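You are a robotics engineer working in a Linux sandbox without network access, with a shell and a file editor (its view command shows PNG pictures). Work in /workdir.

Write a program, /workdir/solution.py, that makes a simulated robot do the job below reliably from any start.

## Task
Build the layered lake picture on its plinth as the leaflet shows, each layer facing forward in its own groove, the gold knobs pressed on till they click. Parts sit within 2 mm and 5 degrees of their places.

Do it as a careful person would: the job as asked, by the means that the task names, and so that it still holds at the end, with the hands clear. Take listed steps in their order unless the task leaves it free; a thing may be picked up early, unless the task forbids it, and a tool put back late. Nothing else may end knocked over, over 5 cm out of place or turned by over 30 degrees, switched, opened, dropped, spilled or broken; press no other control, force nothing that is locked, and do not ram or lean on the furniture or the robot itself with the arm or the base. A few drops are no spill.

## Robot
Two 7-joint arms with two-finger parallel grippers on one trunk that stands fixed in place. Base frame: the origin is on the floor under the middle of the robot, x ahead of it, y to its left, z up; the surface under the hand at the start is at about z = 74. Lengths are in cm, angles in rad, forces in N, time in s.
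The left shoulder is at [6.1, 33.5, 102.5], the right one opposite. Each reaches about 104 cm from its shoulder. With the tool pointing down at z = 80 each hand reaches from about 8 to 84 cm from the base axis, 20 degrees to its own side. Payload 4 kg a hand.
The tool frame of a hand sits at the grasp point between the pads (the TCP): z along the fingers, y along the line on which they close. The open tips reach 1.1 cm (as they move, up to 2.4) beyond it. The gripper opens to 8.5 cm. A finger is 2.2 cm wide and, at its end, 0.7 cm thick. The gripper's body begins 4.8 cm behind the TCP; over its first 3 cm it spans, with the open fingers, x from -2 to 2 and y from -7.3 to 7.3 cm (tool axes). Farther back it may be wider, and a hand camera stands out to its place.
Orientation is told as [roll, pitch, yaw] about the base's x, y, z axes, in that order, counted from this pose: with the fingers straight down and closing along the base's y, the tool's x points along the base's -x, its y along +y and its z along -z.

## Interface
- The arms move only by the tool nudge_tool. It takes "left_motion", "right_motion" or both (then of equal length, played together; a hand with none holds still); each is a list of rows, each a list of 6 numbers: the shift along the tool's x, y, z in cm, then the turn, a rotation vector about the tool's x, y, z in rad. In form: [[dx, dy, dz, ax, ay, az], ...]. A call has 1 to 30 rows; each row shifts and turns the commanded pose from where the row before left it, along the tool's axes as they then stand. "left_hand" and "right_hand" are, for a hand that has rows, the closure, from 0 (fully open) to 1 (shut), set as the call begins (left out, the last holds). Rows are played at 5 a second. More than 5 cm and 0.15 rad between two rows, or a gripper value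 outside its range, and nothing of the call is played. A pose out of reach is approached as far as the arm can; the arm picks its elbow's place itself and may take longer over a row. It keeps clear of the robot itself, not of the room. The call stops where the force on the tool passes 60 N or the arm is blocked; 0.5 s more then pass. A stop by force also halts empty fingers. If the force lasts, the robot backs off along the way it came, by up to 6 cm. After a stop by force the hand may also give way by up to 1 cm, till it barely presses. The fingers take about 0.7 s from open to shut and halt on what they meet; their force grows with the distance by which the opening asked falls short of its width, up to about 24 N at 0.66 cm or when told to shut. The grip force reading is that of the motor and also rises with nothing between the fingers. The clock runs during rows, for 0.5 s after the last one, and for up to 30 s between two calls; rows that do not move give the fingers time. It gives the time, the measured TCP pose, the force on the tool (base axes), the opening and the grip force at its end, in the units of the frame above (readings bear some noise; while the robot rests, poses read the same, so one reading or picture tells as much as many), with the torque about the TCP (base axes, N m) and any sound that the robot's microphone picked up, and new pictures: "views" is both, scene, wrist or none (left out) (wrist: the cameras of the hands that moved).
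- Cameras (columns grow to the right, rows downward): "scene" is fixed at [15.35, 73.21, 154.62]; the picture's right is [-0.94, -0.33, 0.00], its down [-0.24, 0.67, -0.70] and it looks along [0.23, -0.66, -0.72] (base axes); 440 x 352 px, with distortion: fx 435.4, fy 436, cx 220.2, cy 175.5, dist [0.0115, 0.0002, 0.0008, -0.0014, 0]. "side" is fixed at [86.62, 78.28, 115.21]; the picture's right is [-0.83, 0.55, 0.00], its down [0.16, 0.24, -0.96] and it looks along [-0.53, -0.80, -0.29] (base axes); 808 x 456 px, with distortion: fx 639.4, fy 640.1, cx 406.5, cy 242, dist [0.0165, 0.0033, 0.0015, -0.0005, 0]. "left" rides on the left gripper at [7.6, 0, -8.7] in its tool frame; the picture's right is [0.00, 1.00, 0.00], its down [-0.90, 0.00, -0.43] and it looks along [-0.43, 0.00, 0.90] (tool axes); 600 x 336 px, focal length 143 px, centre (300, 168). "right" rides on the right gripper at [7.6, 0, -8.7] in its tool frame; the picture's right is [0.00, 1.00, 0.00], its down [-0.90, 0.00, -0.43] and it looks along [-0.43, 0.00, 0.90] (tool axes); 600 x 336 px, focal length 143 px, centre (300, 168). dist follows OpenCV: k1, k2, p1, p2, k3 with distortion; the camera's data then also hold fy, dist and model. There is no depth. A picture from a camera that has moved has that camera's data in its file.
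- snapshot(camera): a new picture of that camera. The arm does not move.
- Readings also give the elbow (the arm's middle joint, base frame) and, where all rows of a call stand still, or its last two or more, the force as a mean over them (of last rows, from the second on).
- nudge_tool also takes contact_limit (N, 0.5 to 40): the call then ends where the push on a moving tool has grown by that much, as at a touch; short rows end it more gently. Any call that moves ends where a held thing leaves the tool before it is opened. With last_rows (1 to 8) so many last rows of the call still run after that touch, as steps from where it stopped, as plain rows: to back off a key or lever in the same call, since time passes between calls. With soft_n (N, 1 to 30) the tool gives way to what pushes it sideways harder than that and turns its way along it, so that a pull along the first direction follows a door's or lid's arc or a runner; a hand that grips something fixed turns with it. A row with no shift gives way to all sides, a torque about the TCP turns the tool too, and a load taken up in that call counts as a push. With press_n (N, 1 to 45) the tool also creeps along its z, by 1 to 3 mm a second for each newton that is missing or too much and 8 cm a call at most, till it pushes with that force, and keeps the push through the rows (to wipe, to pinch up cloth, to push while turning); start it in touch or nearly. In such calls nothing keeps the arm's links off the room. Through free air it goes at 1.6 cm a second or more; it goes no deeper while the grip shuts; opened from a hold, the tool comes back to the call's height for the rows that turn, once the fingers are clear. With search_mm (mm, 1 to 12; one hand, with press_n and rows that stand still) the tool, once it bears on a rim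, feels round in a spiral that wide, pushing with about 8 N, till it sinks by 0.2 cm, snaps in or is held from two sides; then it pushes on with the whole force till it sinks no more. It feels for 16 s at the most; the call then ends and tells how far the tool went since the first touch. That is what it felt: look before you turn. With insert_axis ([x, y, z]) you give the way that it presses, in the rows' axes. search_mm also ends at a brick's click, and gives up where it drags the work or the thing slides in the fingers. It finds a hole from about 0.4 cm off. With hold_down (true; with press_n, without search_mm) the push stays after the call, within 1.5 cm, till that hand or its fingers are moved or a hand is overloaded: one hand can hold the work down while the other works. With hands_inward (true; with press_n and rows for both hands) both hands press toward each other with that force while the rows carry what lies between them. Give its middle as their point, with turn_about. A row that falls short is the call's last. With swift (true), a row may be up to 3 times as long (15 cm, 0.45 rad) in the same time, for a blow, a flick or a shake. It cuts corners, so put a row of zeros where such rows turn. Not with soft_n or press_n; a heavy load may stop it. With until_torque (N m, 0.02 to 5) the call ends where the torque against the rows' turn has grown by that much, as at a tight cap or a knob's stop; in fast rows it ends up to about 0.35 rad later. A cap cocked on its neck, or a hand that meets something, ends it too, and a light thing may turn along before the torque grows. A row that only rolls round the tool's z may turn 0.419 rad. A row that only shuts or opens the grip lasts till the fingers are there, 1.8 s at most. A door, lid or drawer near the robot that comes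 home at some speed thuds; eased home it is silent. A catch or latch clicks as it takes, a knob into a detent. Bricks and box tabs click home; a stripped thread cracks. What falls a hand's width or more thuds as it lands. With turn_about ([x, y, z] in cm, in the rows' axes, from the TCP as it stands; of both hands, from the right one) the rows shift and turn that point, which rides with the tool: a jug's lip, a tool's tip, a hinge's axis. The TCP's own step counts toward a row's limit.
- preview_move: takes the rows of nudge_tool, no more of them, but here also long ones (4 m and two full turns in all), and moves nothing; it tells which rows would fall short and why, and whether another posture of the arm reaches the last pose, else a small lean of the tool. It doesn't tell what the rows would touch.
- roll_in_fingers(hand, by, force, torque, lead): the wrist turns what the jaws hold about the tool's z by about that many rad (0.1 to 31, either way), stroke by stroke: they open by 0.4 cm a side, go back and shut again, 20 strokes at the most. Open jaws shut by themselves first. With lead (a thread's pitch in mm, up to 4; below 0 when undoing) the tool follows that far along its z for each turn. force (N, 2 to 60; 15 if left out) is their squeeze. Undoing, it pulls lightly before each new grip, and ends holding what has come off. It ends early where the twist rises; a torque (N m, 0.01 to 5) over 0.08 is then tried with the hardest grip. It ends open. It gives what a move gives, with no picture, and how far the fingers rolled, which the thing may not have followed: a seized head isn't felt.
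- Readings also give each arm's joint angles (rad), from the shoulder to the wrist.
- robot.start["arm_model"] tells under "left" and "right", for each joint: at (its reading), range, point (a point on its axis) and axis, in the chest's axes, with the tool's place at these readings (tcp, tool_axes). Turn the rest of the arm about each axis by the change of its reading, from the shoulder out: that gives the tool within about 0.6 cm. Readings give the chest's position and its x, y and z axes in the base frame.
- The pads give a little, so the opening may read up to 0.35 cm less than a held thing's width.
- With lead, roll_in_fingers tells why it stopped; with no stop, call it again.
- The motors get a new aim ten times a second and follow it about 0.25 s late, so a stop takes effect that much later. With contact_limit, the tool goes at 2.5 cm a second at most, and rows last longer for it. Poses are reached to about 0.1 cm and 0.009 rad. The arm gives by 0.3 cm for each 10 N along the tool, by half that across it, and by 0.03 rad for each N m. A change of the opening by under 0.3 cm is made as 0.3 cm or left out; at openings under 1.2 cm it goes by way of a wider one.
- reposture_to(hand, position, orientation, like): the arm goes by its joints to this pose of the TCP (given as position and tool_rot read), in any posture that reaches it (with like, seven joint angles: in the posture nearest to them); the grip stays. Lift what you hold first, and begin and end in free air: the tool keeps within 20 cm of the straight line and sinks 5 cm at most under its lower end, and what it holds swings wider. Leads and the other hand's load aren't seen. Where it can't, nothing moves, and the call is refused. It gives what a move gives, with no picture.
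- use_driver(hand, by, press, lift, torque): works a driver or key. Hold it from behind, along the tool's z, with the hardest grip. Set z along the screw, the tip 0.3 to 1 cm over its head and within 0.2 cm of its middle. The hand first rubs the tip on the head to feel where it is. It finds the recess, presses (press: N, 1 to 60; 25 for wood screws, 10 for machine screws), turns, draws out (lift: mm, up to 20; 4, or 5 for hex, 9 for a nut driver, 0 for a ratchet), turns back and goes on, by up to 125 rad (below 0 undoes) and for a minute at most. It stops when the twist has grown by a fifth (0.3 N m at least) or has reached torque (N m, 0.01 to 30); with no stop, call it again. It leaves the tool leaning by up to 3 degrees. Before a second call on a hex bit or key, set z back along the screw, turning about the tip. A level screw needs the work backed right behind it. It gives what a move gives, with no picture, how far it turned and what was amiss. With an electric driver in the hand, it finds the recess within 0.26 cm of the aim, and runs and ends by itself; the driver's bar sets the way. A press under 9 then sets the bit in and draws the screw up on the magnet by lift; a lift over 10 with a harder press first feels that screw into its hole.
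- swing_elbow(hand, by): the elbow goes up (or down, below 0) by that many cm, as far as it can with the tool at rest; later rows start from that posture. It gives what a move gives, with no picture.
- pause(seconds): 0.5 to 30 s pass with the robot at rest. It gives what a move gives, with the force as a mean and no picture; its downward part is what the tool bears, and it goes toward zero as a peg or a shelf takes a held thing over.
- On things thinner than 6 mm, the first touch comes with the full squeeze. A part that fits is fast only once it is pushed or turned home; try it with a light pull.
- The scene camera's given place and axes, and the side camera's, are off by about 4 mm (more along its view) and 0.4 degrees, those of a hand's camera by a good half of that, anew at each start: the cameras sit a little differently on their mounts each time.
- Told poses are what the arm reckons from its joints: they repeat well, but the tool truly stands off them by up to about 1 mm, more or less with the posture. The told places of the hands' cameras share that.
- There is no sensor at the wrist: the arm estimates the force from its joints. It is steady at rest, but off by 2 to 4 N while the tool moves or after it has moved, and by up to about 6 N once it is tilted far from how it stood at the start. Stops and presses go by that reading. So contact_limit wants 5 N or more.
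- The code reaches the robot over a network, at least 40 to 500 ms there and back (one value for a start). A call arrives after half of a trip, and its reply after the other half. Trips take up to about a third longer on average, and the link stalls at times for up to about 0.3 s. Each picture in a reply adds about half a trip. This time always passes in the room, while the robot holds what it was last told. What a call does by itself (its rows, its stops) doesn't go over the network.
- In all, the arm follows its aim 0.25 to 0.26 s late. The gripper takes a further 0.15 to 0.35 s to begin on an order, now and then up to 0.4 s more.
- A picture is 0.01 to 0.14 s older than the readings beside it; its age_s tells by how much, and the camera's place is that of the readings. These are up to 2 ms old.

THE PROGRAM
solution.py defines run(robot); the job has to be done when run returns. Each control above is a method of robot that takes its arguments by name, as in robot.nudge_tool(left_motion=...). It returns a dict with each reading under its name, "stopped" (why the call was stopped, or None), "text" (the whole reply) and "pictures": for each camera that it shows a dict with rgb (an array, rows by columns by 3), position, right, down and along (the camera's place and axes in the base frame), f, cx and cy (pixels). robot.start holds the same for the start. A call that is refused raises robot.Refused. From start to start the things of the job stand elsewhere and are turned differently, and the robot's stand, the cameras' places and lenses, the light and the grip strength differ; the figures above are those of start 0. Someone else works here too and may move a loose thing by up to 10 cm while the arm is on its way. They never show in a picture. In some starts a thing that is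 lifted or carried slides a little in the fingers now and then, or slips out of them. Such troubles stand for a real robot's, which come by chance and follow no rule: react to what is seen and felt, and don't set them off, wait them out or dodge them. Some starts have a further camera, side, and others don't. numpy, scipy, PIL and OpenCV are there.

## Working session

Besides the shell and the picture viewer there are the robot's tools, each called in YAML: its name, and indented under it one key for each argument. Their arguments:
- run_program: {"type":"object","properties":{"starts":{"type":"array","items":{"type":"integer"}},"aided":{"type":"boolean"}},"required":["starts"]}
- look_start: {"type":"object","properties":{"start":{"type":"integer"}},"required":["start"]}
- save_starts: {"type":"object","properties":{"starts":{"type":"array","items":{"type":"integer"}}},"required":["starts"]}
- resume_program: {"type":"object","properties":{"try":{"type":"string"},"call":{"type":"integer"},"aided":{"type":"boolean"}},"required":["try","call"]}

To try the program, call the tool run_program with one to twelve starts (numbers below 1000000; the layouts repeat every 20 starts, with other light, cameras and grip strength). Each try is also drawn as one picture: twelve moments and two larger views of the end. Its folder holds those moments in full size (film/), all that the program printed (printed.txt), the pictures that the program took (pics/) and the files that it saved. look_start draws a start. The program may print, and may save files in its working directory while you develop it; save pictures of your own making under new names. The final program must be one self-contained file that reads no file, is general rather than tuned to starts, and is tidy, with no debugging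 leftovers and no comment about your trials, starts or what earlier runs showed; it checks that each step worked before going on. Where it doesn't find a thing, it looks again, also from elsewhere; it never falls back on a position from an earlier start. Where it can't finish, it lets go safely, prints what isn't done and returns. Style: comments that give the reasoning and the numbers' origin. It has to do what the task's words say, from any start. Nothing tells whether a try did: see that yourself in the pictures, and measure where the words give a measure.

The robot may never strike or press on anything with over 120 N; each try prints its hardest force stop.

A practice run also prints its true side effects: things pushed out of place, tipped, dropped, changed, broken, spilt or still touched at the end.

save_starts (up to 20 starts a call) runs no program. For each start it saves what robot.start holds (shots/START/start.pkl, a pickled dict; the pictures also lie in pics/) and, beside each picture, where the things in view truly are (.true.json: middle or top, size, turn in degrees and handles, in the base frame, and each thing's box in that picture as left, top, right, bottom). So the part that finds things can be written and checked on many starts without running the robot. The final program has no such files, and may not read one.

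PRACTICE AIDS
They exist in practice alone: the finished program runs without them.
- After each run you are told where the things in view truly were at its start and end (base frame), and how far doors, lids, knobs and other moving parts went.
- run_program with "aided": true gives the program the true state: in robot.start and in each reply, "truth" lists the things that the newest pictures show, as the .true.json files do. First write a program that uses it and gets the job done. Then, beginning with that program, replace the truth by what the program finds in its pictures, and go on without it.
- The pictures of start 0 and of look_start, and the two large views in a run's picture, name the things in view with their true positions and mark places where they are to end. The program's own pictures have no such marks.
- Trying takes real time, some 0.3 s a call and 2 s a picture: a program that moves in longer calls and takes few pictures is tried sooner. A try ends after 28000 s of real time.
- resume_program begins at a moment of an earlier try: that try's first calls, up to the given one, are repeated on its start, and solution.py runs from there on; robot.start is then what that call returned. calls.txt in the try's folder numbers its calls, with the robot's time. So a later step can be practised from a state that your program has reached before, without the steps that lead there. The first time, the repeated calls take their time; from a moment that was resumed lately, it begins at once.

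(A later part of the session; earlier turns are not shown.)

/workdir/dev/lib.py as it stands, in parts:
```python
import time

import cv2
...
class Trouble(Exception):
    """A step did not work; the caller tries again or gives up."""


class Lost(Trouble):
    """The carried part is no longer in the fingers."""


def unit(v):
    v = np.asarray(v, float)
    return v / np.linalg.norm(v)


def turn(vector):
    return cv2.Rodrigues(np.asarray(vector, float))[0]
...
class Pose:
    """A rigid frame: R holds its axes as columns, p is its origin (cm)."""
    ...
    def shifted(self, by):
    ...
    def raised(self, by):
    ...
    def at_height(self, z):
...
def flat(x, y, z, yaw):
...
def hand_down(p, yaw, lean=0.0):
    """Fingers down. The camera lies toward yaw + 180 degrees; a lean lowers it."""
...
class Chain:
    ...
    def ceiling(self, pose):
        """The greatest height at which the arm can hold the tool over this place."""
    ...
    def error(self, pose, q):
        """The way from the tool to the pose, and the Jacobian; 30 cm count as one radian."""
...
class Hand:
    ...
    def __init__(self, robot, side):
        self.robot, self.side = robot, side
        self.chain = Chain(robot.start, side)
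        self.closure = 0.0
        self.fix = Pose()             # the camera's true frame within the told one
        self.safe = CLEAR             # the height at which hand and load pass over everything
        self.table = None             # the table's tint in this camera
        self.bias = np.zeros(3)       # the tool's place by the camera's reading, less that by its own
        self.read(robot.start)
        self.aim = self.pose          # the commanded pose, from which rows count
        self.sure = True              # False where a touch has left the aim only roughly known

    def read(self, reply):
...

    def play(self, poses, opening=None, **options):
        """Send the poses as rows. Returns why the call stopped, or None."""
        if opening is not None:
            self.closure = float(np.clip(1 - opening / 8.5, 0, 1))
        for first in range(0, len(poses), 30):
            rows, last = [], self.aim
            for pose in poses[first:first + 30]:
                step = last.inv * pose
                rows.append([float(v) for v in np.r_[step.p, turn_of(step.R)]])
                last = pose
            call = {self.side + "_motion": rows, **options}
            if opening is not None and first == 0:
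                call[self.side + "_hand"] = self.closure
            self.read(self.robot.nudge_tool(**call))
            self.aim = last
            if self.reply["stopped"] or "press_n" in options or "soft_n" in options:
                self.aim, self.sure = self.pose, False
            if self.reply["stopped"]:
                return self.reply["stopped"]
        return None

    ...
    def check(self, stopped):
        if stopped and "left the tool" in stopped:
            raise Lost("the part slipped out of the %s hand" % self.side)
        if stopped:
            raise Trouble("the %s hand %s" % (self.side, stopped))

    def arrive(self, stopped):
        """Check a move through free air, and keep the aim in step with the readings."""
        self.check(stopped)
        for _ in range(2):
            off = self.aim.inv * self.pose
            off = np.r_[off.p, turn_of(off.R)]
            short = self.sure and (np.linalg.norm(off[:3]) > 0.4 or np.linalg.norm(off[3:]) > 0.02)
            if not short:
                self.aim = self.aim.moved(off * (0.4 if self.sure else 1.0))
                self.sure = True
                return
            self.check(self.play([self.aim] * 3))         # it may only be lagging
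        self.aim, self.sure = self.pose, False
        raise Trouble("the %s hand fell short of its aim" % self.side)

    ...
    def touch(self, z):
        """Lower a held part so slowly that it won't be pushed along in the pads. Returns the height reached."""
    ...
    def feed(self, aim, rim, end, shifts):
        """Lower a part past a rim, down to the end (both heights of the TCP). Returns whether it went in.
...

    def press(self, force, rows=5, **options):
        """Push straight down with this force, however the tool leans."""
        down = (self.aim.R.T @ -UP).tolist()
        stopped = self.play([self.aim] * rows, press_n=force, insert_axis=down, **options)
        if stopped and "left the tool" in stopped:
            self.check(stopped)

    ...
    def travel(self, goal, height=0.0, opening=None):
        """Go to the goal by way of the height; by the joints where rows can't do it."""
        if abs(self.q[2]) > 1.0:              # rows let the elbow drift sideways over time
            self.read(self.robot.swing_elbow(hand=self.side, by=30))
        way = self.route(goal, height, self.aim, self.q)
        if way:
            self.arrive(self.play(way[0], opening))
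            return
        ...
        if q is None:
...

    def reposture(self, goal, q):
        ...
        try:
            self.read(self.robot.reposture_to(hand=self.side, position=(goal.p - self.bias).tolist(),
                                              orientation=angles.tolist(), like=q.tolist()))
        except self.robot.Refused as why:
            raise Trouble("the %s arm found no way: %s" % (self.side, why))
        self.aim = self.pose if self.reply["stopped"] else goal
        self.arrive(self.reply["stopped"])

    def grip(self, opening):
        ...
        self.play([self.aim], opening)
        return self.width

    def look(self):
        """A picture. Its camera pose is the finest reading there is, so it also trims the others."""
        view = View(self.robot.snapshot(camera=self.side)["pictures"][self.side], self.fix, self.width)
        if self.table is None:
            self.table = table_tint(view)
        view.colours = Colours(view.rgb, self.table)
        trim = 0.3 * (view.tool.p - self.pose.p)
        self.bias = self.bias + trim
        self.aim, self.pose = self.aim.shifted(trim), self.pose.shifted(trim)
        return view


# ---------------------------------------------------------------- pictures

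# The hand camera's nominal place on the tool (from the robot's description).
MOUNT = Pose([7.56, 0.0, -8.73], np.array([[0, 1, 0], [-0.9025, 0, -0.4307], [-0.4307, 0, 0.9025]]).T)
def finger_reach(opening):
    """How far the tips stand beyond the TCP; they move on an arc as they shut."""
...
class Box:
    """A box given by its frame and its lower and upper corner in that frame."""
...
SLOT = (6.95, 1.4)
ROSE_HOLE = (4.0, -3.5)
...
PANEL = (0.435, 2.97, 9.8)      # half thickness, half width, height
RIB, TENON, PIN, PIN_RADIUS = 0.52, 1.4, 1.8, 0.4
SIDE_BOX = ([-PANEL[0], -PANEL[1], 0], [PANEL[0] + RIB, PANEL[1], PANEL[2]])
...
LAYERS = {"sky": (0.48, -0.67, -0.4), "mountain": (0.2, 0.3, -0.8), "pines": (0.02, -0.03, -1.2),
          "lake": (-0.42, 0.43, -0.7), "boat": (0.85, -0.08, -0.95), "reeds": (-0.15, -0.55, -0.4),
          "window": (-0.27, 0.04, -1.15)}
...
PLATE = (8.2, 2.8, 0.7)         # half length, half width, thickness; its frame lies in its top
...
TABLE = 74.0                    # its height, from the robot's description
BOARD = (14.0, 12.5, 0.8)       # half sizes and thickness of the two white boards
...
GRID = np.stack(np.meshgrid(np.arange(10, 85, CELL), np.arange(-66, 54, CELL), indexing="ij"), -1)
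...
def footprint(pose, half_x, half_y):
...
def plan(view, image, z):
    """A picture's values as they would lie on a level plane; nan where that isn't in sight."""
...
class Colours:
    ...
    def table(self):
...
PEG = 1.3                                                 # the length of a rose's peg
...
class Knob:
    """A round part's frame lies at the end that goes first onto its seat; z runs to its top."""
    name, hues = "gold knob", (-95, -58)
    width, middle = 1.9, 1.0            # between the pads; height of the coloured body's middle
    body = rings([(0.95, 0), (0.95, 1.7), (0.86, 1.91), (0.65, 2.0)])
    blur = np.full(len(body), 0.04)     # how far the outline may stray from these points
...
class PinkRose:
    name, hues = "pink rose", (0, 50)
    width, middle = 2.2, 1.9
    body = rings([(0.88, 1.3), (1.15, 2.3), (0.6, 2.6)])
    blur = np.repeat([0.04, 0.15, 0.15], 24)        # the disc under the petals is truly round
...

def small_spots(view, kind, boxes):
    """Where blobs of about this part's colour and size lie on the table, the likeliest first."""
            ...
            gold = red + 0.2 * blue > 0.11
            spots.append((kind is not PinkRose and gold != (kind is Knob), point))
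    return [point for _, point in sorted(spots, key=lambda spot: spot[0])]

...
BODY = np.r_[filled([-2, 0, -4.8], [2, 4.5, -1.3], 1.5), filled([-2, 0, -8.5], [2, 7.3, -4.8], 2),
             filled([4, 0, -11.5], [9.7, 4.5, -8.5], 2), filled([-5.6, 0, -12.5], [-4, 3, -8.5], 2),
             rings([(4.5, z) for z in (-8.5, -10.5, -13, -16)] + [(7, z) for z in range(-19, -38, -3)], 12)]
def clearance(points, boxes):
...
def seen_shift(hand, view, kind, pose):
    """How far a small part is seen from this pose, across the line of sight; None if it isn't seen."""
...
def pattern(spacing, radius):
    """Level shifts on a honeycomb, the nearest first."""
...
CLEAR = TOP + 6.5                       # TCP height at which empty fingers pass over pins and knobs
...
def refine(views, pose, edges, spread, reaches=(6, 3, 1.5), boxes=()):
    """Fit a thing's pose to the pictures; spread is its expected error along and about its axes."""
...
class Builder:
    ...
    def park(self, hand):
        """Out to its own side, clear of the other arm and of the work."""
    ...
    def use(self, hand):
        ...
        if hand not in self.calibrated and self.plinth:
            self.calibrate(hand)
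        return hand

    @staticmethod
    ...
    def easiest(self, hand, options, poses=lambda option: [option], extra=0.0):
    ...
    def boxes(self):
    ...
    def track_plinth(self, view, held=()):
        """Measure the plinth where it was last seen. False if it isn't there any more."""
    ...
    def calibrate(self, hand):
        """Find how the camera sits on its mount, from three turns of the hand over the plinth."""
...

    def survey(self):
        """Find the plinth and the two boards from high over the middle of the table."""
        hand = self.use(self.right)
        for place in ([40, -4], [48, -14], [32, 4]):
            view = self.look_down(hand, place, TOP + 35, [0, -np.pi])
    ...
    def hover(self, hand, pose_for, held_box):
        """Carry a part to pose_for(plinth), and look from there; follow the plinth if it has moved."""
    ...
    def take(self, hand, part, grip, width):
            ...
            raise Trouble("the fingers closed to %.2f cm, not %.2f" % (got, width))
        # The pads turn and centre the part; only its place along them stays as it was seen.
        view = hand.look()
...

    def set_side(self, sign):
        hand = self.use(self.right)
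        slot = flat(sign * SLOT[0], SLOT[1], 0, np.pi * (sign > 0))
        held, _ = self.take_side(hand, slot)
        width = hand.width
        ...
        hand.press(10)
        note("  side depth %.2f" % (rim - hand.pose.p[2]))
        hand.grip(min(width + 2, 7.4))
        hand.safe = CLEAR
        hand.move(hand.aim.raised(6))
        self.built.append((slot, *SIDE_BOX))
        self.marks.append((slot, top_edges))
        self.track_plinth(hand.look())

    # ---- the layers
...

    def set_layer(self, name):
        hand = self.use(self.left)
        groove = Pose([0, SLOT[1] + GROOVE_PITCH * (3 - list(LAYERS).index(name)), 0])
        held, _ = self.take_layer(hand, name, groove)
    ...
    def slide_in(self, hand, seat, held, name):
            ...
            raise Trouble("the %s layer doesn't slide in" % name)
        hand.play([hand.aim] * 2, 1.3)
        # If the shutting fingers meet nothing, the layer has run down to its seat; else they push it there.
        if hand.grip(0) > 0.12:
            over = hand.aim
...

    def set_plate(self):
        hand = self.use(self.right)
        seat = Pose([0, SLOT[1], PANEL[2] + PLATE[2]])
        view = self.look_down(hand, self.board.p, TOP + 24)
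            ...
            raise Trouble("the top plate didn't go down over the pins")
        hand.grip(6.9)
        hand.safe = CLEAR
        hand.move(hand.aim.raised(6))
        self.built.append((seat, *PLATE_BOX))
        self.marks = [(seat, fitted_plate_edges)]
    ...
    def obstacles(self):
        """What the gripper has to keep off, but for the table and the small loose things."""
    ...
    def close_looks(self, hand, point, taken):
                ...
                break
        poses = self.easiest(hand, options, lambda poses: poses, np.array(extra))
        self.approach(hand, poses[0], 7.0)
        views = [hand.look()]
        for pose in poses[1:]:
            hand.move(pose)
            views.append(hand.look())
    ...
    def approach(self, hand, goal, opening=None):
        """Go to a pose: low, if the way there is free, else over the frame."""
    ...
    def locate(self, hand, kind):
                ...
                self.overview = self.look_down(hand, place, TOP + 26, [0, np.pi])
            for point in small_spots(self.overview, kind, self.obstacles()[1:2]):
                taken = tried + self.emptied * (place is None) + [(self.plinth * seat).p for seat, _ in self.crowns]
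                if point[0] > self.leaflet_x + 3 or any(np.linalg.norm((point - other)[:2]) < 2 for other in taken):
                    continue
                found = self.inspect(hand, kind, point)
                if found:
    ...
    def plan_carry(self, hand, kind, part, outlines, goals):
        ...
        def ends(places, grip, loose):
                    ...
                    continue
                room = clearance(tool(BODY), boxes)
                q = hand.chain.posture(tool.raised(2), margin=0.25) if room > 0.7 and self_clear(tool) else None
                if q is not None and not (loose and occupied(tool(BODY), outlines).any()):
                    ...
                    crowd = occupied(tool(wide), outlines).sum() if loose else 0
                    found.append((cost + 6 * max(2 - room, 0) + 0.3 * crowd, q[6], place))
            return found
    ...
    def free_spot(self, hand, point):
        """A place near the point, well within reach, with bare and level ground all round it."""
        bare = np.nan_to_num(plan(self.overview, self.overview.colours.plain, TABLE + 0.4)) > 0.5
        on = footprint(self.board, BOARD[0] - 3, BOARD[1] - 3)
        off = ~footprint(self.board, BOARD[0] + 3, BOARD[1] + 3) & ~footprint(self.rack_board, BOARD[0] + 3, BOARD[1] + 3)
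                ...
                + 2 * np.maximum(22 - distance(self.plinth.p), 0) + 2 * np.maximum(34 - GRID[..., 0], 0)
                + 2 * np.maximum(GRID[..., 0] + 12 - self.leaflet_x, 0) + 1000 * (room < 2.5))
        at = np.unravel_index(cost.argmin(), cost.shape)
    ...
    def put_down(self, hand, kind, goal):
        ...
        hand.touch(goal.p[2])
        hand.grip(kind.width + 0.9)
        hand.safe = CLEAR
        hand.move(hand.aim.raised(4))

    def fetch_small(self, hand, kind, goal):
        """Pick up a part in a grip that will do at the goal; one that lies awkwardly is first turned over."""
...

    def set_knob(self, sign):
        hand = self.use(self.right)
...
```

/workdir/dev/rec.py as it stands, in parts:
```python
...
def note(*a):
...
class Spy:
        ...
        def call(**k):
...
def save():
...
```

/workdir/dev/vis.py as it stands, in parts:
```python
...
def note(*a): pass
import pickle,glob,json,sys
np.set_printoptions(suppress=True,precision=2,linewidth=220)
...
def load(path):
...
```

View /workdir/v/a.png

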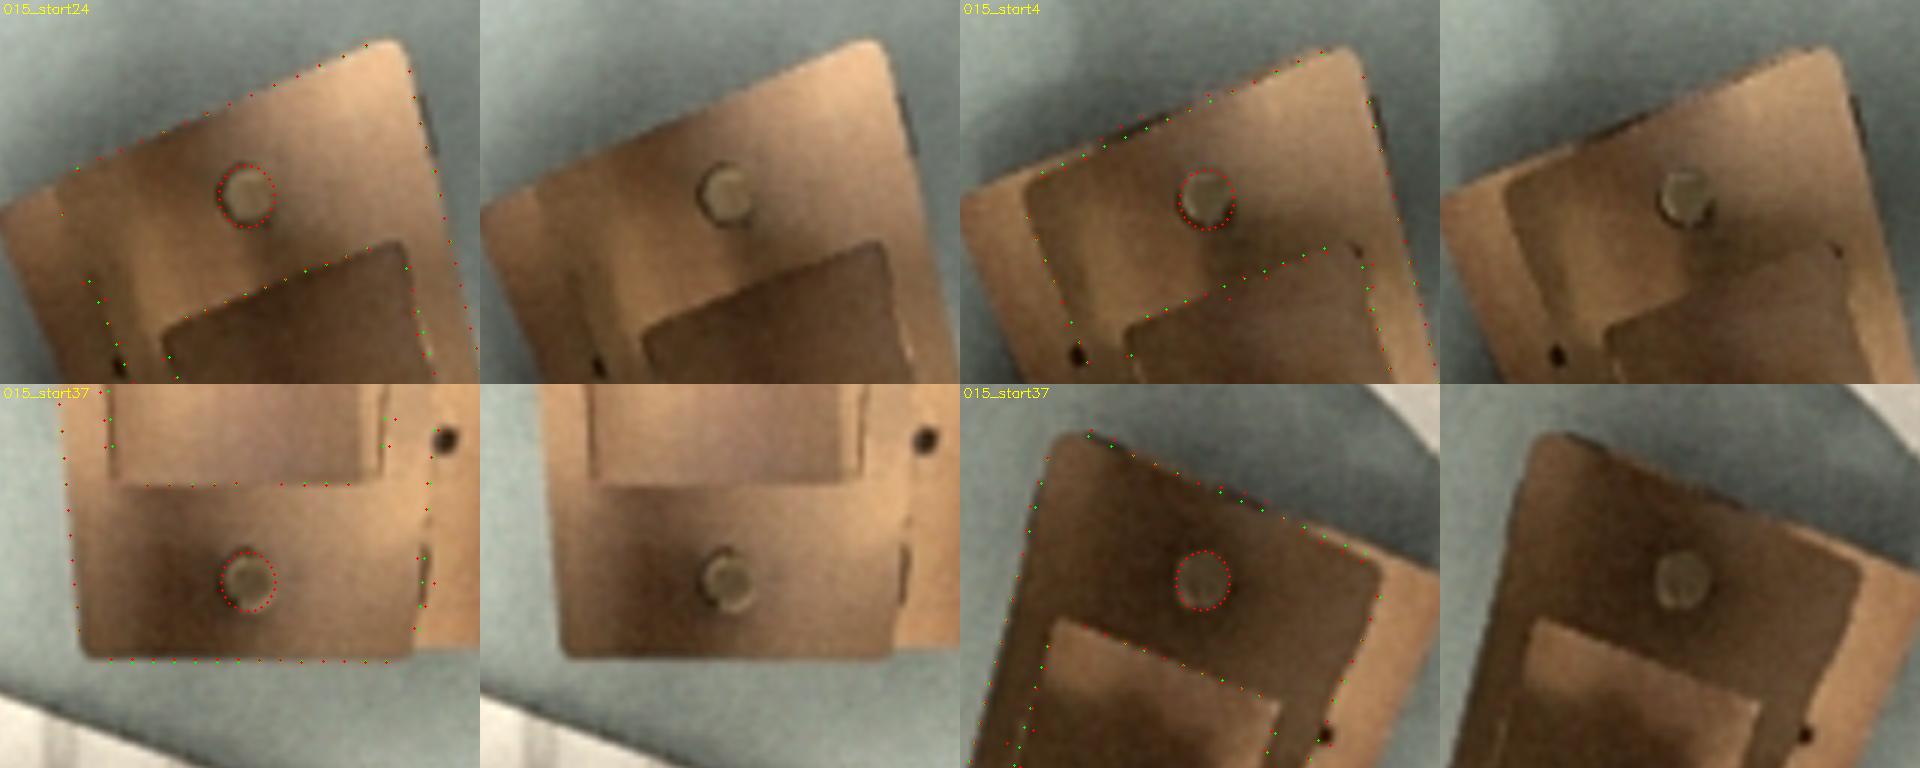

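```bash
cd /workdir && cat > dev/t38.py <<'E'
exec(open('dev/vis.py').read())
for run in ('015_start37','014_start37','013_start37'):
    L=pickle.load(open('runs/%s/log.pkl'%run,'rb'))
    for i,e in enumerate(L):
        if i<len(L)-7: continue
        print(run,i,e['tag'],round(np.degrees(Pose(e['ap'],e['aR']).yaw)),[(t['centre'],t['yaw'],t['tilt']) for t in e['truth'] if 'rose' in t['name']])
E
python3 dev/t38.py; cat shots/17/pics/*scene.true.json | head -c 1500; ls runs/015_start37 runs/015_start37/film
```

```text
015_start37 36 close_looks<inspect 30 [([31.2, -1.4, 75.3], 29.0, 0), ([41.0, -8.0, 76.1], -83.0, 0)]
015_start37 37 close_looks<inspect 30 [([31.2, -1.4, 75.3], 29.0, 0), ([41.0, -8.0, 76.1], -83.0, 0)]
015_start37 38 close_looks<inspect 30 [([31.2, -1.4, 75.3], 29.0, 0), ([41.0, -8.0, 76.1], -83.0, 0)]
015_start37 39 take_small<fetch_small 0 [([31.2, -1.4, 75.3], 29.0, 0), ([41.0, -8.0, 76.1], -83.0, 0)]
015_start37 40 take<take_small 0 [([31.2, -1.4, 75.3], 29.0, 0), ([41.0, -8.0, 76.1], -82.0, 0)]
015_start37 41 hover<set_rose 5 [([31.2, -1.4, 75.3], 29.0, 0), ([36.9, 0.3, 79.9], -77.0, 0)]
015_start37 42 set_rose<attempt 5 [([31.2, -1.4, 75.3], 29.0, 0), ([40.3, 1.2, 76.4], -75.0, 0)]
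014_start37 1 run<<module> 26 [([31.2, -1.4, 75.3], 29.0, 0), ([41.0, -8.0, 76.1], -83.0, 0)]
014_start37 2 run<<module> 25 [([31.2, -1.4, 75.3], 29.0, 0), ([41.0, -8.0, 76.1], -83.0, 0)]
014_start37 3 run<<module> 25 [([31.2, -1.4, 75.3], 29.0, 0), ([41.0, -8.0, 76.1], -83.0, 0)]
014_start37 4 run<<module> 26 [([31.2, -1.4, 75.3], 29.0, 0), ([41.0, -8.0, 76.1], -83.0, 0)]
014_start37 5 run<<module> 26 [([31.2, -1.4, 75.3], 29.0, 0), ([41.0, -8.0, 76.1], -83.0, 0)]
014_start37 6 run<<module> 25 [([31.2, -1.4, 75.3], 29.0, 0), ([41.0, -8.0, 76.1], -83.0, 0)]
014_start37 7 run<<module> 25 [([31.2, -1.4, 75.3], 29.0, 0), ([41.0, -8.0, 76.1], -83.0, 0)]
013_start37 57 one<run 26 [([38.2, 9.1, 78.0], 100.0, 2), ([40.3, 1.1, 76.4], -71.0, 0)]
013_start37 58 one<run 26 [([38.0, 9.1, 78.0], 99.0, 1), ([40.3, 1.1, 76.4], -71.0, 0)]
013_start37 59 one<run 26 [([38.2, 8.6, 77.9], 99.0, 1), ([40.3, 1.1, 76.4], -71.0, 0)]
013_start37 60 one<run 26 [([38.1, 8.9, 76.8], 99.0, 1), ([40.1, 1.2, 76.4], -71.0, 0)]
013_start37 61 one<run 26 [([38.1, 8.9, 76.8], 99.0, 1), ([40.1, 1.2, 76.4], -71.0, 0)]
013_start37 62 one<run 26 [([38.0, 8.9, 76.4], 101.0, 0), ([40.1, 1.2, 76.4], -71.0, 0)]
013_start37 63 one<run 26 [([38.0, 8.9, 76.4], 101.0, 0), ([40.1, 1.2, 76.4], -71.0, 0)]
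{"time_s": 0.0, "things": [{"name": "picture plinth", "centre": [42.6, 5.9, 75.2], "size": [18.0, 10.8, 2.4], "yaw": -75.0, "tilt": 0, "foot_top_z": [74.0, 76.4], "box": [138, 162, 230, 236]}, {"name": "grooved frame side", "centre": [45.1, -11.9, 81.5], "size": [1.4, 6.0, 13.0], "yaw": -92.0, "tilt": 0, "foot_top_z": [75.0, 88.0], "box": [110, 118, 141, 162]}, {"name": "grooved frame side", "centre": [44.8, -18.9, 81.5], "size": [1.4, 6.0, 13.0], "yaw": -92.0, "tilt": 0, "foot_top_z": [75.0, 88.0], "box": [93, 101, 123, 144]}, {"name": "window mount", "centre": [29.7, 32.7, 79.6], "size": [12.9, 0.3, 9.6], "yaw": -95.0, "tilt": 0, "foot_top_z": [74.8, 84.4], "box": [290, 197, 339, 266]}, {"name": "reeds layer", "centre": [37.2, 32.1, 79.6], "size": [12.9, 0.3, 9.6], "yaw": -95.0, "tilt": 0, "foot_top_z": [74.8, 84.4], "box": [264, 217, 314, 287]}, {"name": "boat layer", "centre": [44.8, 31.4, 79.6], "size": [12.9, 0.3, 9.6], "yaw": -95.0, "tilt": 0, "foot_top_z": [74.8, 84.4], "box": [235, 236, 281, 309]}, {"name": "lake layer", "centre": [25.9, 33.1, 79.6], "size": [12.9, 0.3, 9.6], "yaw": -95.0, "tilt": 0, "foot_top_z": [74.8, 84.4], "box": [304, 188, 348, 242]}, {"name": "pines layer", "centre": [48.6, 31.1, 79.6], "size": [12.9, 0.3, 9.6], "yaw": -95.0, "tilt": 0, "foot_top_z": [74.8, 84.4], "box": [220, 247, 265, 320]}, {"name": "mountain layer", "centre": [33.5, 32.4, 79.6], "size": [12.9, 0.3, 9.6], "yaw": -95.0, "tilt": 0, "foot_top_z": [74.8, 84.4], "box": [277, 207runs/015_start37:
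calls.txt
film
film.png
log.pkl
notes.txt
pics
printed.txt
solution.py

runs/015_start37/film:
00_0s.png
01_21s.png
02_37s.png
03_61s.png
04_79s.png
05_100s.png
06_122s.png
07_145s.png
08_174s.png
09_219s.png
10_256s.png
11_294s.png
```

```bash
cd /workdir && cat > dev/t39.py <<'E'
exec(open('dev/vis.py').read())
class R: pass
for s in range(20):
    T={}
    for f in glob.glob(f'shots/{s}/pics/*.true.json'):
        for t in json.load(open(f))['things']: T[t['name']]=t
    r=R(); r.start=pickle.load(open(f'shots/{s}/start.pkl','rb')); b=Builder(r)
    t=T['picture plinth']; pl=flat(*t['centre'][:2],76.4,np.radians(t['yaw'])); h=b.right
    out=[]
    for sg in (-1,1):
        p=pl([sg*6.95,1.4,15]); out.append(h.chain.ceiling(hand_down(p,0))-p[2])
    for sg in (-1,1):
        p=pl([sg*4,-3.5,3]); out.append(h.chain.ceiling(hand_down(p,0))-p[2])
    print(s,t['centre'][:2],t['yaw'],np.array(out),T.get('picture frame board',{}).get('centre'), h.chain.points[1])
E
python3 dev/t39.py
```

```text
0 [31.8, 3.7] 86.0 [40.11 30.34 48.42 42.61] None [  6.39 -33.37 102.49]
1 [55.5, 1.6] 80.0 [25.47  9.38 29.62 18.86] None [  6.06 -33.52 102.48]
2 [39.2, 2.7] 52.0 [37.53 24.11 46.82 39.12] [44.0, -23.5, 75.2] [  6.07 -33.54 102.49]
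3 [38.5, 2.4] 67.0 [38.25 26.08 46.7  39.56] None [  6.37 -33.41 102.5 ]
4 [42.7, -3.2] 119.0 [34.91 32.64 42.25 40.84] None [  5.99 -33.54 102.49]
5 [31.9, 0.8] 104.0 [40.64 34.09 48.7  44.75] None [  6.37 -33.39 102.48]
6 [55.6, 3.3] 14.0 [24.13 -1.06 35.2  22.86] [52.6, -23.6, 75.2] [  6.12 -33.51 102.47]
7 [42.9, -12.7] 57.0 [41.65 32.45 50.36 44.93] None [  5.77 -33.5  102.49]
8 [52.0, -2.4] -83.0 [18.09 26.43 37.92 42.14] None [  5.99 -33.53 102.48]
9 [36.1, -9.3] 95.0 [42.61 37.62 51.14 48.15] None [  5.88 -33.53 102.47]
10 [35.7, -5.6] 179.0 [35.26 42.15 46.48 50.6 ] None [  6.16 -33.52 102.48]
11 [37.0, -11.4] 6.0 [43.07 35.19 55.13 50.72] None [  5.67 -33.42 102.47]
12 [45.9, 1.4] 180.0 [21.95 33.59 32.92 40.11] [44.0, -23.5, 75.2] [  6.03 -33.54 102.49]
13 [43.8, 8.6] -26.0 [23.91 18.79 40.91 38.35] None [  6.43 -33.36 102.48]
14 [50.0, 1.8] 177.0 [16.85 30.3  27.49 35.98] [54.0, -23.5, 75.2] [  6.   -33.54 102.45]
15 [38.6, 9.6] 9.0 [30.82 18.85 44.38 38.11] None [  6.43 -33.32 102.49]
16 [43.0, -7.5] -90.0 [29.98 36.76 47.13 50.78] None [  5.74 -33.48 102.46]
17 [42.6, 5.9] -75.0 [20.58 29.42 39.76 44.34] [37.3, -18.8, 75.2] [  6.39 -33.38 102.46]
18 [48.6, -1.0] 13.0 [32.61 17.49 44.14 35.98] None [  5.94 -33.53 102.48]
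19 [37.3, -7.0] 3.0 [41.07 33.09 53.66 49.25] None [  5.96 -33.55 102.48]
```

```bash
cd /workdir && cat > dev/t40.py <<'E'
exec(open('dev/vis.py').read())
for run in sorted(glob.glob('runs/015_start*'))+sorted(glob.glob('runs/012_start*')):
    L=load(run); out=[]
    for i,e in enumerate(L):
        T={t['name']:t for t in e['truth']}
        if 'picture plinth' not in T: continue
        t=T['picture plinth']; pl=flat(*t['centre'][:2],76.4,np.radians(t['yaw'])); v=e['v']
        if e['tag'].startswith('set_side<') and e['w']>1.6 and abs(e['w']-6)>0.3:
            for sg in (-1,1):
                _,f=refine([v],pl*flat(sg*6.95,1.4,0,np.pi*(sg>0)),top_edges,[.2,.2,.1,0,0,.02],(3,1.5))
                out.append('%d/%d'%(f.count,f.sought))
            _,f=refine([v],pl*Pose([0,1.4,10.5]),fitted_plate_edges,[.2,.2,.1,0,0,.02],(3,1.5)); out.append('p%d/%d |'%(f.count,f.sought))
        if e['tag'].startswith('set_plate<') and e['w']>6.5 and np.linalg.norm((v.tool.p-pl.p)[:2])<4:
            _,f=refine([v],pl*Pose([0,1.4,10.5]),fitted_plate_edges,[.2,.2,.1,0,0,.02],(3,1.5)); out.append('P%d/%d %s'%(f.count,f.sought,f.x[:3]))
    print(run,*out)
E
python3 dev/t40.py
```

```text
runs/015_start13 2/16 16/18 p10/54 | 14/18 10/19 p22/64 | P107/140 [-0.23 -0.1   0.03]
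runs/015_start15 0/20 14/17 p16/63 | 12/17 9/18 p21/64 | P85/138 [ 0.01 -0.15 -0.15]
runs/015_start18 0/20 15/20 p6/66 | 17/21 15/22 p28/69 | P115/146 [ 0.14 -0.18 -0.  ]
runs/015_start2 1/20 15/18 p8/66 | 11/19 16/19 p20/64 | P109/144 [ 0.11  0.14 -0.07]
runs/015_start24 3/19 17/20 p23/64 | 14/23 0/0 p12/42 | P109/146 [-0.02 -0.17 -0.07]
runs/015_start37 3/29 25/30 p16/104 | 18/21 11/20 p24/66 | P104/144 [-0.1   0.18 -0.04]
runs/015_start4 2/19 16/18 p10/62 | 29/37 10/10 p43/158 | P120/140 [ 0.13 -0.15 -0.02]
runs/015_start6 0/19 13/19 p19/62 | 16/20 12/20 p23/66 | P129/148 [ 0.13 -0.03  0.  ]
runs/012_start22 1/16 7/9 p24/58 |
runs/012_start24 2/19 17/20 p23/62 | 14/23 0/0 p13/40 | P137/160 [ 0.07  0.04 -0.07]
runs/012_start33 0/18 17/19 p11/65 | 13/18 9/20 p24/64 | P121/146 [-0.09  0.    0.  ]
runs/012_start37 0/21 17/20 p10/66 | 16/18 6/19 p30/66 | P116/144 [-0.06  0.12  0.04]
runs/012_start46 0/21 11/18 p11/62 | 14/18 10/20 p24/66 | P131/142 [0.12 0.07 0.04]
runs/012_start55 3/17 10/15 p21/59 | 16/20 12/18 p19/66 | P134/142 [ 0.24  0.07 -0.04]
runs/012_start58 2/19 13/19 p10/66 | 16/20 11/19 p20/58 | P140/144 [ 0.08 -0.1   0.04]
```

```bash
cd /workdir && python3 - <<'E'
def sub(p,a,b,n=1):
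    s=open(p).read(); assert s.count(a)>=1,(p,a); 
    if n==1: assert s.count(a)==1,(p,a,s.count(a))
    open(p,'w').write(s.replace(a,b))
A='src/b_arm.py'; M='src/m_builder.py'; N='src/n_small.py'; F='src/f_small.py'
sub(A,"""        self.table = None             # the table's tint in this camera
""","""        self.origin = None            # where it gripped what it holds, and with what opening it came
        self.table = None             # the table's tint in this camera
""")
sub(A,"""        if stopped and "left the tool" in stopped:
            raise Lost(""","""        if stopped and "left the tool" in stopped:
            self.origin = None
            raise Lost(""")
sub(A,"""        return self.width

    def look(self):""","""        return self.width

    def let_go(self, opening, rise):
        self.grip(opening)
        self.origin, self.safe = None, CLEAR
        self.move(self.aim.raised(rise))

    def feel(self, pose, point, depth):
        \"\"\"Lower the shut fingertips, turned as in the pose, on a point. Returns how far over it they stop.\"\"\"
        # Of leaning fingers only the lower edge touches.
        tip = [-np.clip(8 * pose.R[2, 0], -1.0, 1.0), 0, finger_reach(0)]
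        over = pose.shifted(point - pose(tip))
        self.move(over.raised(1.5), opening=0)
        self.grip(0)
        return self.touch(over.p[2] - depth) - over.p[2]

    def look(self):""")
sub(A,"""    def press(self, force, rows=5, **options):
        \"\"\"Push straight down with this force, however the tool leans.\"\"\"""","""    def press(self, force, rows=5, **options):
        \"\"\"Push straight down with this force, however the tool leans. Returns whether something clicked.\"\"\"""")
sub(A,"""            self.check(stopped)

    def move(self,""","""            self.check(stopped)
        return any(sound in str(self.reply.get("heard")) for sound in ("snap", "click"))

    def move(self,""")
sub(M,"""        # The pads turn and centre the part;""","""        hand.origin = goal, opening
        # The pads turn and centre the part;""")
sub(M,"""    def set_side(self, sign):
        hand = self.use(self.right)
        slot = flat(sign * SLOT[0], SLOT[1], 0, np.pi * (sign > 0))
""","""    def set_side(self, hand):
        # The far one first, so that the second needn't pass over it.
        slots = [flat(sign * SLOT[0], SLOT[1], 0, np.pi * (sign > 0)) for sign in (-1, 1)]
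        slot = max((slot for slot in slots if not any(np.allclose(slot.p, pose.p) for pose, *_ in self.built)),
                   key=lambda slot: np.linalg.norm((self.plinth * slot).p - self.board.p))
""")
sub(M,"""        note("  side depth %.2f" % (rim - hand.pose.p[2]))
        hand.grip(min(width + 2, 7.4))
        hand.safe = CLEAR
        hand.move(hand.aim.raised(6))
        self.built.append((slot, *SIDE_BOX))
        self.marks.append((slot, top_edges))
        self.track_plinth(hand.look())
""","""        note("  side depth %.2f" % (rim - hand.pose.p[2]))
        if rim - hand.pose.p[2] < TENON - 0.2:
            raise Trouble("the side sticks in its slot")
        hand.let_go(min(width + 2, 7.4), 6)
        self.built.append((slot, *SIDE_BOX))
        self.marks.append((slot, top_edges))
        self.track_plinth(hand.look())
""")
sub(M,"""    def set_layer(self, name):
        hand = self.use(self.left)
""","""    def set_layer(self, hand, name):
""")
sub(M,"""        hand.play([hand.aim] * 2, 1.3)
""","""        hand.play([hand.aim] * 2, 1.3)
        hand.origin = None
""")
sub(M,"""    def set_plate(self):
        hand = self.use(self.right)
""","""    def set_plate(self, hand):
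""")
sub(M,"""        hand.grip(6.9)
        hand.safe = CLEAR
        hand.move(hand.aim.raised(6))
""","""        hand.let_go(6.9, 6)
""")
sub(M,"""    def survey(self):
        \"\"\"Find the plinth and the two boards from high over the middle of the table.\"\"\"
        hand = self.use(self.right)
""","""    def survey(self, hand):
        \"\"\"Find the plinth and the two boards from high over the middle of the table.\"\"\"
""")
sub(M,"""            self.calibrate(hand)
        return hand
""","""            self.calibrate(hand)
""")
# small parts
sub(N,"""        poses = self.easiest(hand, options, lambda poses: poses, np.array(extra))
        self.approach(hand, poses[0], 7.0)""","""        try:
            poses = self.easiest(hand, options, lambda poses: poses, np.array(extra))
        except Trouble:
            return []
        self.approach(hand, poses[0], 7.0)""")
sub(N,"""            for point in small_spots(self.overview, kind, self.obstacles()[1:2]):
                taken = tried + self.emptied * (place is None) + [(self.plinth * seat).p for seat, _ in self.crowns]
                if point[0] > self.leaflet_x + 3 or any(np.linalg.norm((point - other)[:2]) < 2 for other in taken):
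                    continue
""","""            for point in small_spots(self.overview, kind, self.obstacles()[1:2], middle):
                taken = tried + self.emptied * (place is None) + [(self.plinth * seat).p for seat, _ in self.crowns]
                if not 12 < point[0] < self.leaflet_x + 3 or any(np.linalg.norm((point - other)[:2]) < 2 for other in taken):
                    continue
""")
sub(F,"def small_spots(view, kind, boxes):","def small_spots(view, kind, boxes, middle):")
sub(F,"""            spots.append((kind is not PinkRose and gold != (kind is Knob), point))
    return [point for _, point in sorted(spots, key=lambda spot: spot[0])]""","""            other = kind is not PinkRose and gold != (kind is Knob)
            spots.append((np.linalg.norm(point[:2] - middle) + 25 * other, point))
    return [point for cost, point in sorted(spots, key=lambda spot: spot[0]) if cost < 75]""")
sub(N,"""                room = clearance(tool(BODY), boxes)
""","""                # From the seat the hand also steps aside, to bring the camera over it.
                poses = [tool] if loose else [tool, tool * Pose(-MOUNT.p * [1, 1, 0])]
                rise = min(hand.chain.ceiling(pose) - pose.p[2] for pose in poses)
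                room = clearance(tool(BODY), boxes) if rise > 4 else 0
""")
sub(N,"found.append((cost + 6 * max(2 - room, 0) + 0.3 * crowd, q[6], place))","found.append((cost + 6 * max(2 - room, 0) + 0.3 * max(10 - rise, 0) + 0.3 * crowd, q[6], place))")
sub(N,"""        bare = np.nan_to_num(plan(self.overview, self.overview.colours.plain, TABLE + 0.4)) > 0.5
        on =""","""        colours = self.overview.colours
        bare = np.where(footprint(self.board, BOARD[0] + 1, BOARD[1] + 1),
                        *(plan(self.overview, ground, TABLE + 0.4) > 0.5 for ground in (colours.plain, colours.table)))
        on =""")
sub(N,"""+ 2 * np.maximum(GRID[..., 0] + 12 - self.leaflet_x, 0) + 1000""","""+ 2 * np.maximum(GRID[..., 0] + 12 - self.leaflet_x, 0) + 10 * ~on + 1000""")
sub(N,"""        hand.grip(kind.width + 0.9)
        hand.safe = CLEAR
        hand.move(hand.aim.raised(4))
""","""        hand.let_go(kind.width + 0.9, 4)
""")
s=open(N).read()
i=s.index("    def set_knob(self, sign):")
s=s[:i]+'''    def place_knob(self, hand, seat):
        """Put a knob loosely over its pin. Returns the tool's pose there and the middle of the knob's top."""
        top = Pose([0, SLOT[1], PANEL[2] + PLATE[2]])
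        held, put, first = self.fetch_small(hand, Knob, self.plinth * seat)
        grip = (self.plinth * seat).inv * put * held.inv
        # The frame has some play on the plinth, so the pin is found from the plate, seen from right above it.
        view = self.hover(hand, lambda plinth: (plinth * seat * grip * Pose(-MOUNT.p * [1, 1, 0])).raised(3.5),
                          lambda view: [Box(view.tool * held, [-1, -1, 0], [1, 1, 3.5])])
        plate, fit = refine([view], self.plinth * top, fitted_plate_edges, [0.15, 0.15, 0.03, 0, 0, 0.01], (3, 1.5))
        note("  plate", view.index, fit.x[:3], np.degrees(fit.x[5]), fit.error[:2], fit.count, fit.sought)
        note("  in hand", *[None if s is None else v.tool.R.T @ s for v in (first, view) for s in [seen_shift(hand, v, Knob, v.tool * held)]])
        home = plate * top.inv * seat * grip
        depth = PIN - PLATE[2]
        # A touch off the pin's middle tells how far the knob has slid in the pads.
        aside = home.shifted(0.35 * home.R[:, 1])
        hand.move(aside.raised(3.5), aside.raised(depth + 2))
        rim = hand.touch(home.p[2] + depth - 0.25)
        note("  rim %.2f" % (rim - home.p[2] - depth))
        # The hole has under 1 mm of play and the arm scatters by half that, so the nearest places get two goes.
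        if not hand.feed(home, rim, max(rim - depth, home.p[2]) + 0.2, pattern(0.11, 0.25) + pattern(0.1, 0.42)):
            raise Trouble("the knob doesn't go on its pin")
        middle = np.r_[(hand.pose * held).p[:2], (self.plinth * seat).p[2] + Knob.height]
        hand.let_go(Knob.width + 0.8, 3.5)
        return home, middle

    def set_knob(self, hand, sign):
        seat = Pose([sign * SLOT[0], SLOT[1], PANEL[2] + PLATE[2]])
        tool, middle = self.place_knob(hand, seat)
        # The pads would slide along the knob before it clicks, so their tips press it home.
        for _ in range(2):
            high = hand.feel(tool, middle, 0.7)
            note("  top %.2f" % high)
            if high < -0.35:
                raise Trouble("the knob isn't on its pin")
            clicked = any(hand.press(force) for force in (16, 22, 30))
            note("  pressed", clicked, hand.pose.p - tool.p)
            hand.move(hand.aim.raised(4))
            if clicked:
                self.crowns.append((seat, Knob.height))
                return
        raise GiveUp("the knob doesn't click")

    def set_rose(self, hand, kind, sign):
        seat = Pose([sign * ROSE_HOLE[0], ROSE_HOLE[1], -PEG])
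        # The pads reach past the flower for a surer hold; the rose drops the last 0.55 cm by itself.
        held, put, first = self.fetch_small(hand, kind, (self.plinth * seat).raised(0.55))
        grip = (self.plinth * seat).inv * put.raised(-0.55) * held.inv
        view = self.hover(hand, lambda plinth: plinth * Pose([0, -3.5, PEG + 2.2]) * seat * grip,
                          lambda view: [Box(view.tool * held, [-1.2, -1.2, -1], [1.2, 1.2, kind.height])])
        plinth, fit = refine([view], self.plinth, plinth_edges, [0.15, 0.15, 0.03, 0, 0, 0.01], (3, 1.5), self.boxes())
        note("  front", view.index, fit.x[:3], np.degrees(fit.x[5]), fit.error[:2], fit.count, fit.sought)
        home = plinth * seat * grip
        # A touch beside the hole tells how far the rose has slid in the pads.
        aside = home.shifted(-sign * plinth.R[:, 0])
        hand.move(aside.raised(PEG + 2.2))
        rim = hand.touch(home.p[2] + PEG - 0.25)
        slid = rim - home.p[2] - PEG
        shifts = [seen_shift(hand, first, kind, first.tool * held), seen_shift(hand, view, kind, (view.tool * held).raised(-slid))]
        note("  rim %.2f" % slid, *[None if s is None else v.tool.R.T @ s for v, s in zip((first, view), shifts)])
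        end = max(rim - PEG, home.p[2] + 0.55) + 0.05
        if not hand.feed(home, rim, end, [np.zeros(3)]):
            hand.press(9, 2, search_mm=4)
            note("  search", hand.pose.p - home.p, "%.2f %.2f" % (rim - hand.pose.p[2], rim - end))
            if hand.pose.p[2] > rim - 0.6 * (rim - end) and not hand.feed(home, rim, end, pattern(0.11, 0.4)):
                raise Trouble("the %s doesn't go into its hole" % kind.name)
        hand.let_go(kind.width + 0.6, 3)
        high = hand.feel(home, (plinth * seat)([0, 0, kind.height]), 0.7)
        note("  rose top %.2f" % high)
        if high > 0.15:
            hand.press(8)
            note("  pressed", hand.pose.p - home.p)
        hand.move(hand.aim.raised(4))
        hand.look()
        if high < -0.35:
            raise Trouble("the %s isn't in its hole" % kind.name)
        self.crowns.append((seat, kind.height))

    # ---- the whole job

    def recover(self, hand):
        """After a failed step: put back what the hand holds, and take the hand up."""
        if hand.origin and hand.width > 0.15:
            place, opening = hand.origin
            try:
                hand.travel(place.raised(3.5), hand.safe)
            except Trouble:
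                place = place.at_height(TABLE + 2.5)        # then wherever it is, but set down, not dropped
            hand.touch(place.p[2])
            hand.let_go(opening, 4)
        hand.origin, hand.safe, self.overview = None, CLEAR, None
        hand.move(hand.aim.at_height(max(hand.aim.p[2], min(CLEAR, hand.chain.ceiling(hand.aim)))))

    def attempt(self, step, hands, *arguments):
        """Do a step with the first hand; where it fails, start it afresh with the next."""
        for hand in hands:
            try:
                self.use(hand)
                note("==", step.__name__, arguments, hand.side, hand.robot.n, "t%.0f" % hand.robot.t)
                return step(hand, *arguments)
            except FAILURES as why:
                reason = why
                note("!!", step.__name__, why, hand.robot.n, traceback.format_exc()[-400:] * (not isinstance(why, Trouble)))
                print("!!", step.__name__, why)
                with suppress(*FAILURES):
                    hand.look()
                    self.recover(hand)
        raise GiveUp(reason)

    def build(self):
        right, left = [self.right] * 4, [self.left] * 4
        either = [self.right, self.right, self.left, self.right, self.right]
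        steps = [("the look at the kit", self.survey, right),
                 ("the first side", self.set_side, right),
                 ("the second side", self.set_side, right),
                 *(("the %s layer" % name, self.set_layer, left, name) for name in LAYERS),
                 ("the top plate", self.set_plate, right),
                 ("the left knob", self.set_knob, either, -1),
                 ("the right knob", self.set_knob, either, 1),
                 ("the green rose", self.set_rose, either, GreenRose, 1),
                 ("the pink rose", self.set_rose, either, PinkRose, -1)]
        for number, (_, *step) in enumerate(steps):
            try:
                self.attempt(*step)
            except GiveUp as why:
                print("Stopped: %s. Not done: %s." % (why, ", ".join(name for name, *_ in steps[number:])))
                break
        else:
            print("The lake picture is built.")
        for hand in (self.left, self.right):
            with suppress(*FAILURES):
                self.park(hand)
'''
open(N,'w').write(s)
sub(F,"    width, middle = 1.9, 1.0            # between the pads; height of the coloured body's middle\n","    width, height = 1.9, 2.0            # between the pads; from end to end\n    middle = 1.0                        # height of the coloured body's middle\n")
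sub(F,"    width, middle = 2.2, 1.9\n","    width, height, middle = 2.2, 2.6, 1.9\n")
H='src/a_head.py'
sub(H,"import time\n","from contextlib import suppress\n")
sub(H,'''    """A step did not work; the caller tries again or gives up."""
''','''    """A step did not work, and may be tried afresh."""
''')
sub(H,'''    """The carried part is no longer in the fingers."""
''','''    """The carried part is no longer in the fingers."""


class GiveUp(Exception):
    """A step did not work, and another try would not help."""


FAILURES = (Trouble, ValueError, IndexError, cv2.error)     # the others arise where a picture shows nothing to fit
''')
sub(A,"""            self.read(self.robot.nudge_tool(**call))
""","""            self.call("nudge_tool", **call)
""")
sub(A,"""    def play(self, poses, opening=None, **options):""","""    def call(self, control, **arguments):
        try:
            self.read(getattr(self.robot, control)(**arguments))
        except self.robot.Refused as why:
            raise Trouble("the %s arm refused a move: %s" % (self.side, why))

    def play(self, poses, opening=None, **options):""")
sub(A,"self.read(self.robot.swing_elbow(hand=self.side, by=30))",'self.call("swing_elbow", hand=self.side, by=30)')
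sub(A,"""        try:
            self.read(self.robot.reposture_to(hand=self.side, position=(goal.p - self.bias).tolist(),
                                              orientation=angles.tolist(), like=q.tolist()))
        except self.robot.Refused as why:
            raise Trouble("the %s arm found no way: %s" % (self.side, why))
""","""        self.call("reposture_to", hand=self.side, position=(goal.p - self.bias).tolist(),
                  orientation=angles.tolist(), like=q.tolist())
""")
sub(A,"""            call = {self.side + "_motion": rows, **options}
            if opening is not None and first == 0:
                call[self.side + "_hand"] = self.closure
            self.call("nudge_tool", **call)""","""            arguments = {self.side + "_motion": rows, **options}
            if opening is not None and first == 0:
                arguments[self.side + "_hand"] = self.closure
            self.call("nudge_tool", **arguments)""")
E
sed -i 's/^import pickle,glob,json,sys/import pickle,glob,json,sys,time/' dev/vis.py
cat > dev/e9.py <<'E'

def run(robot):
    robot=Spy(robot)
    try: Builder(robot).build()
    except Exception:
        note(traceback.format_exc()[-900:]); print('CRASH')
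    finally: save()
E
grep -n "time\." src/*.py; sh dev/mk.sh; python3 dev/t36.py 0 3 9 19 21; cat dev/lib.py dev/rec.py dev/e9.py > solution.py; python3 -m py_compile solution.py
```

```text
0 33 pink rose [24.6, -17.8, 74.8] 62 3.1s True [ 39.7 -13.5  74.8]  rest62 good8 lean 68.0 mid [ 0.   0.  -0.9] pick 6 9 put 6 26
3 33 gold knob [22.9, -6.1, 74.9] 87 2.8s True [ 39.7 -13.5  74.8]  rest0 good1 rest90 good5 lean -90.0 mid [ 0.    0.   -0.75] pick 0 165 put 0 161
9 37 gold knob [26.6, -20.9, 75.8] 0 1.5s False [ 37.9 -15.6  74.8]  lean 0.0 mid [ 0.    0.   -0.75] pick 0 180 put 0 -120
19 58 pink rose [47.2, -12.1, 75.3] 180 2.5s True [ 42.4 -26.1  74.8]  rest62 good8 rest90 good5 rest114 good0 lean -142.0 mid [ 0.8   0.   -0.15] pick 38 -91 put 28 -103
21 58 gold knob [34.1, -26.8, 75.0] 0 1.5s False [ 42.4 -26.1  74.8]  lean 0.0 mid [ 0.8   0.   -0.75] pick 0 0 put 0 0
```

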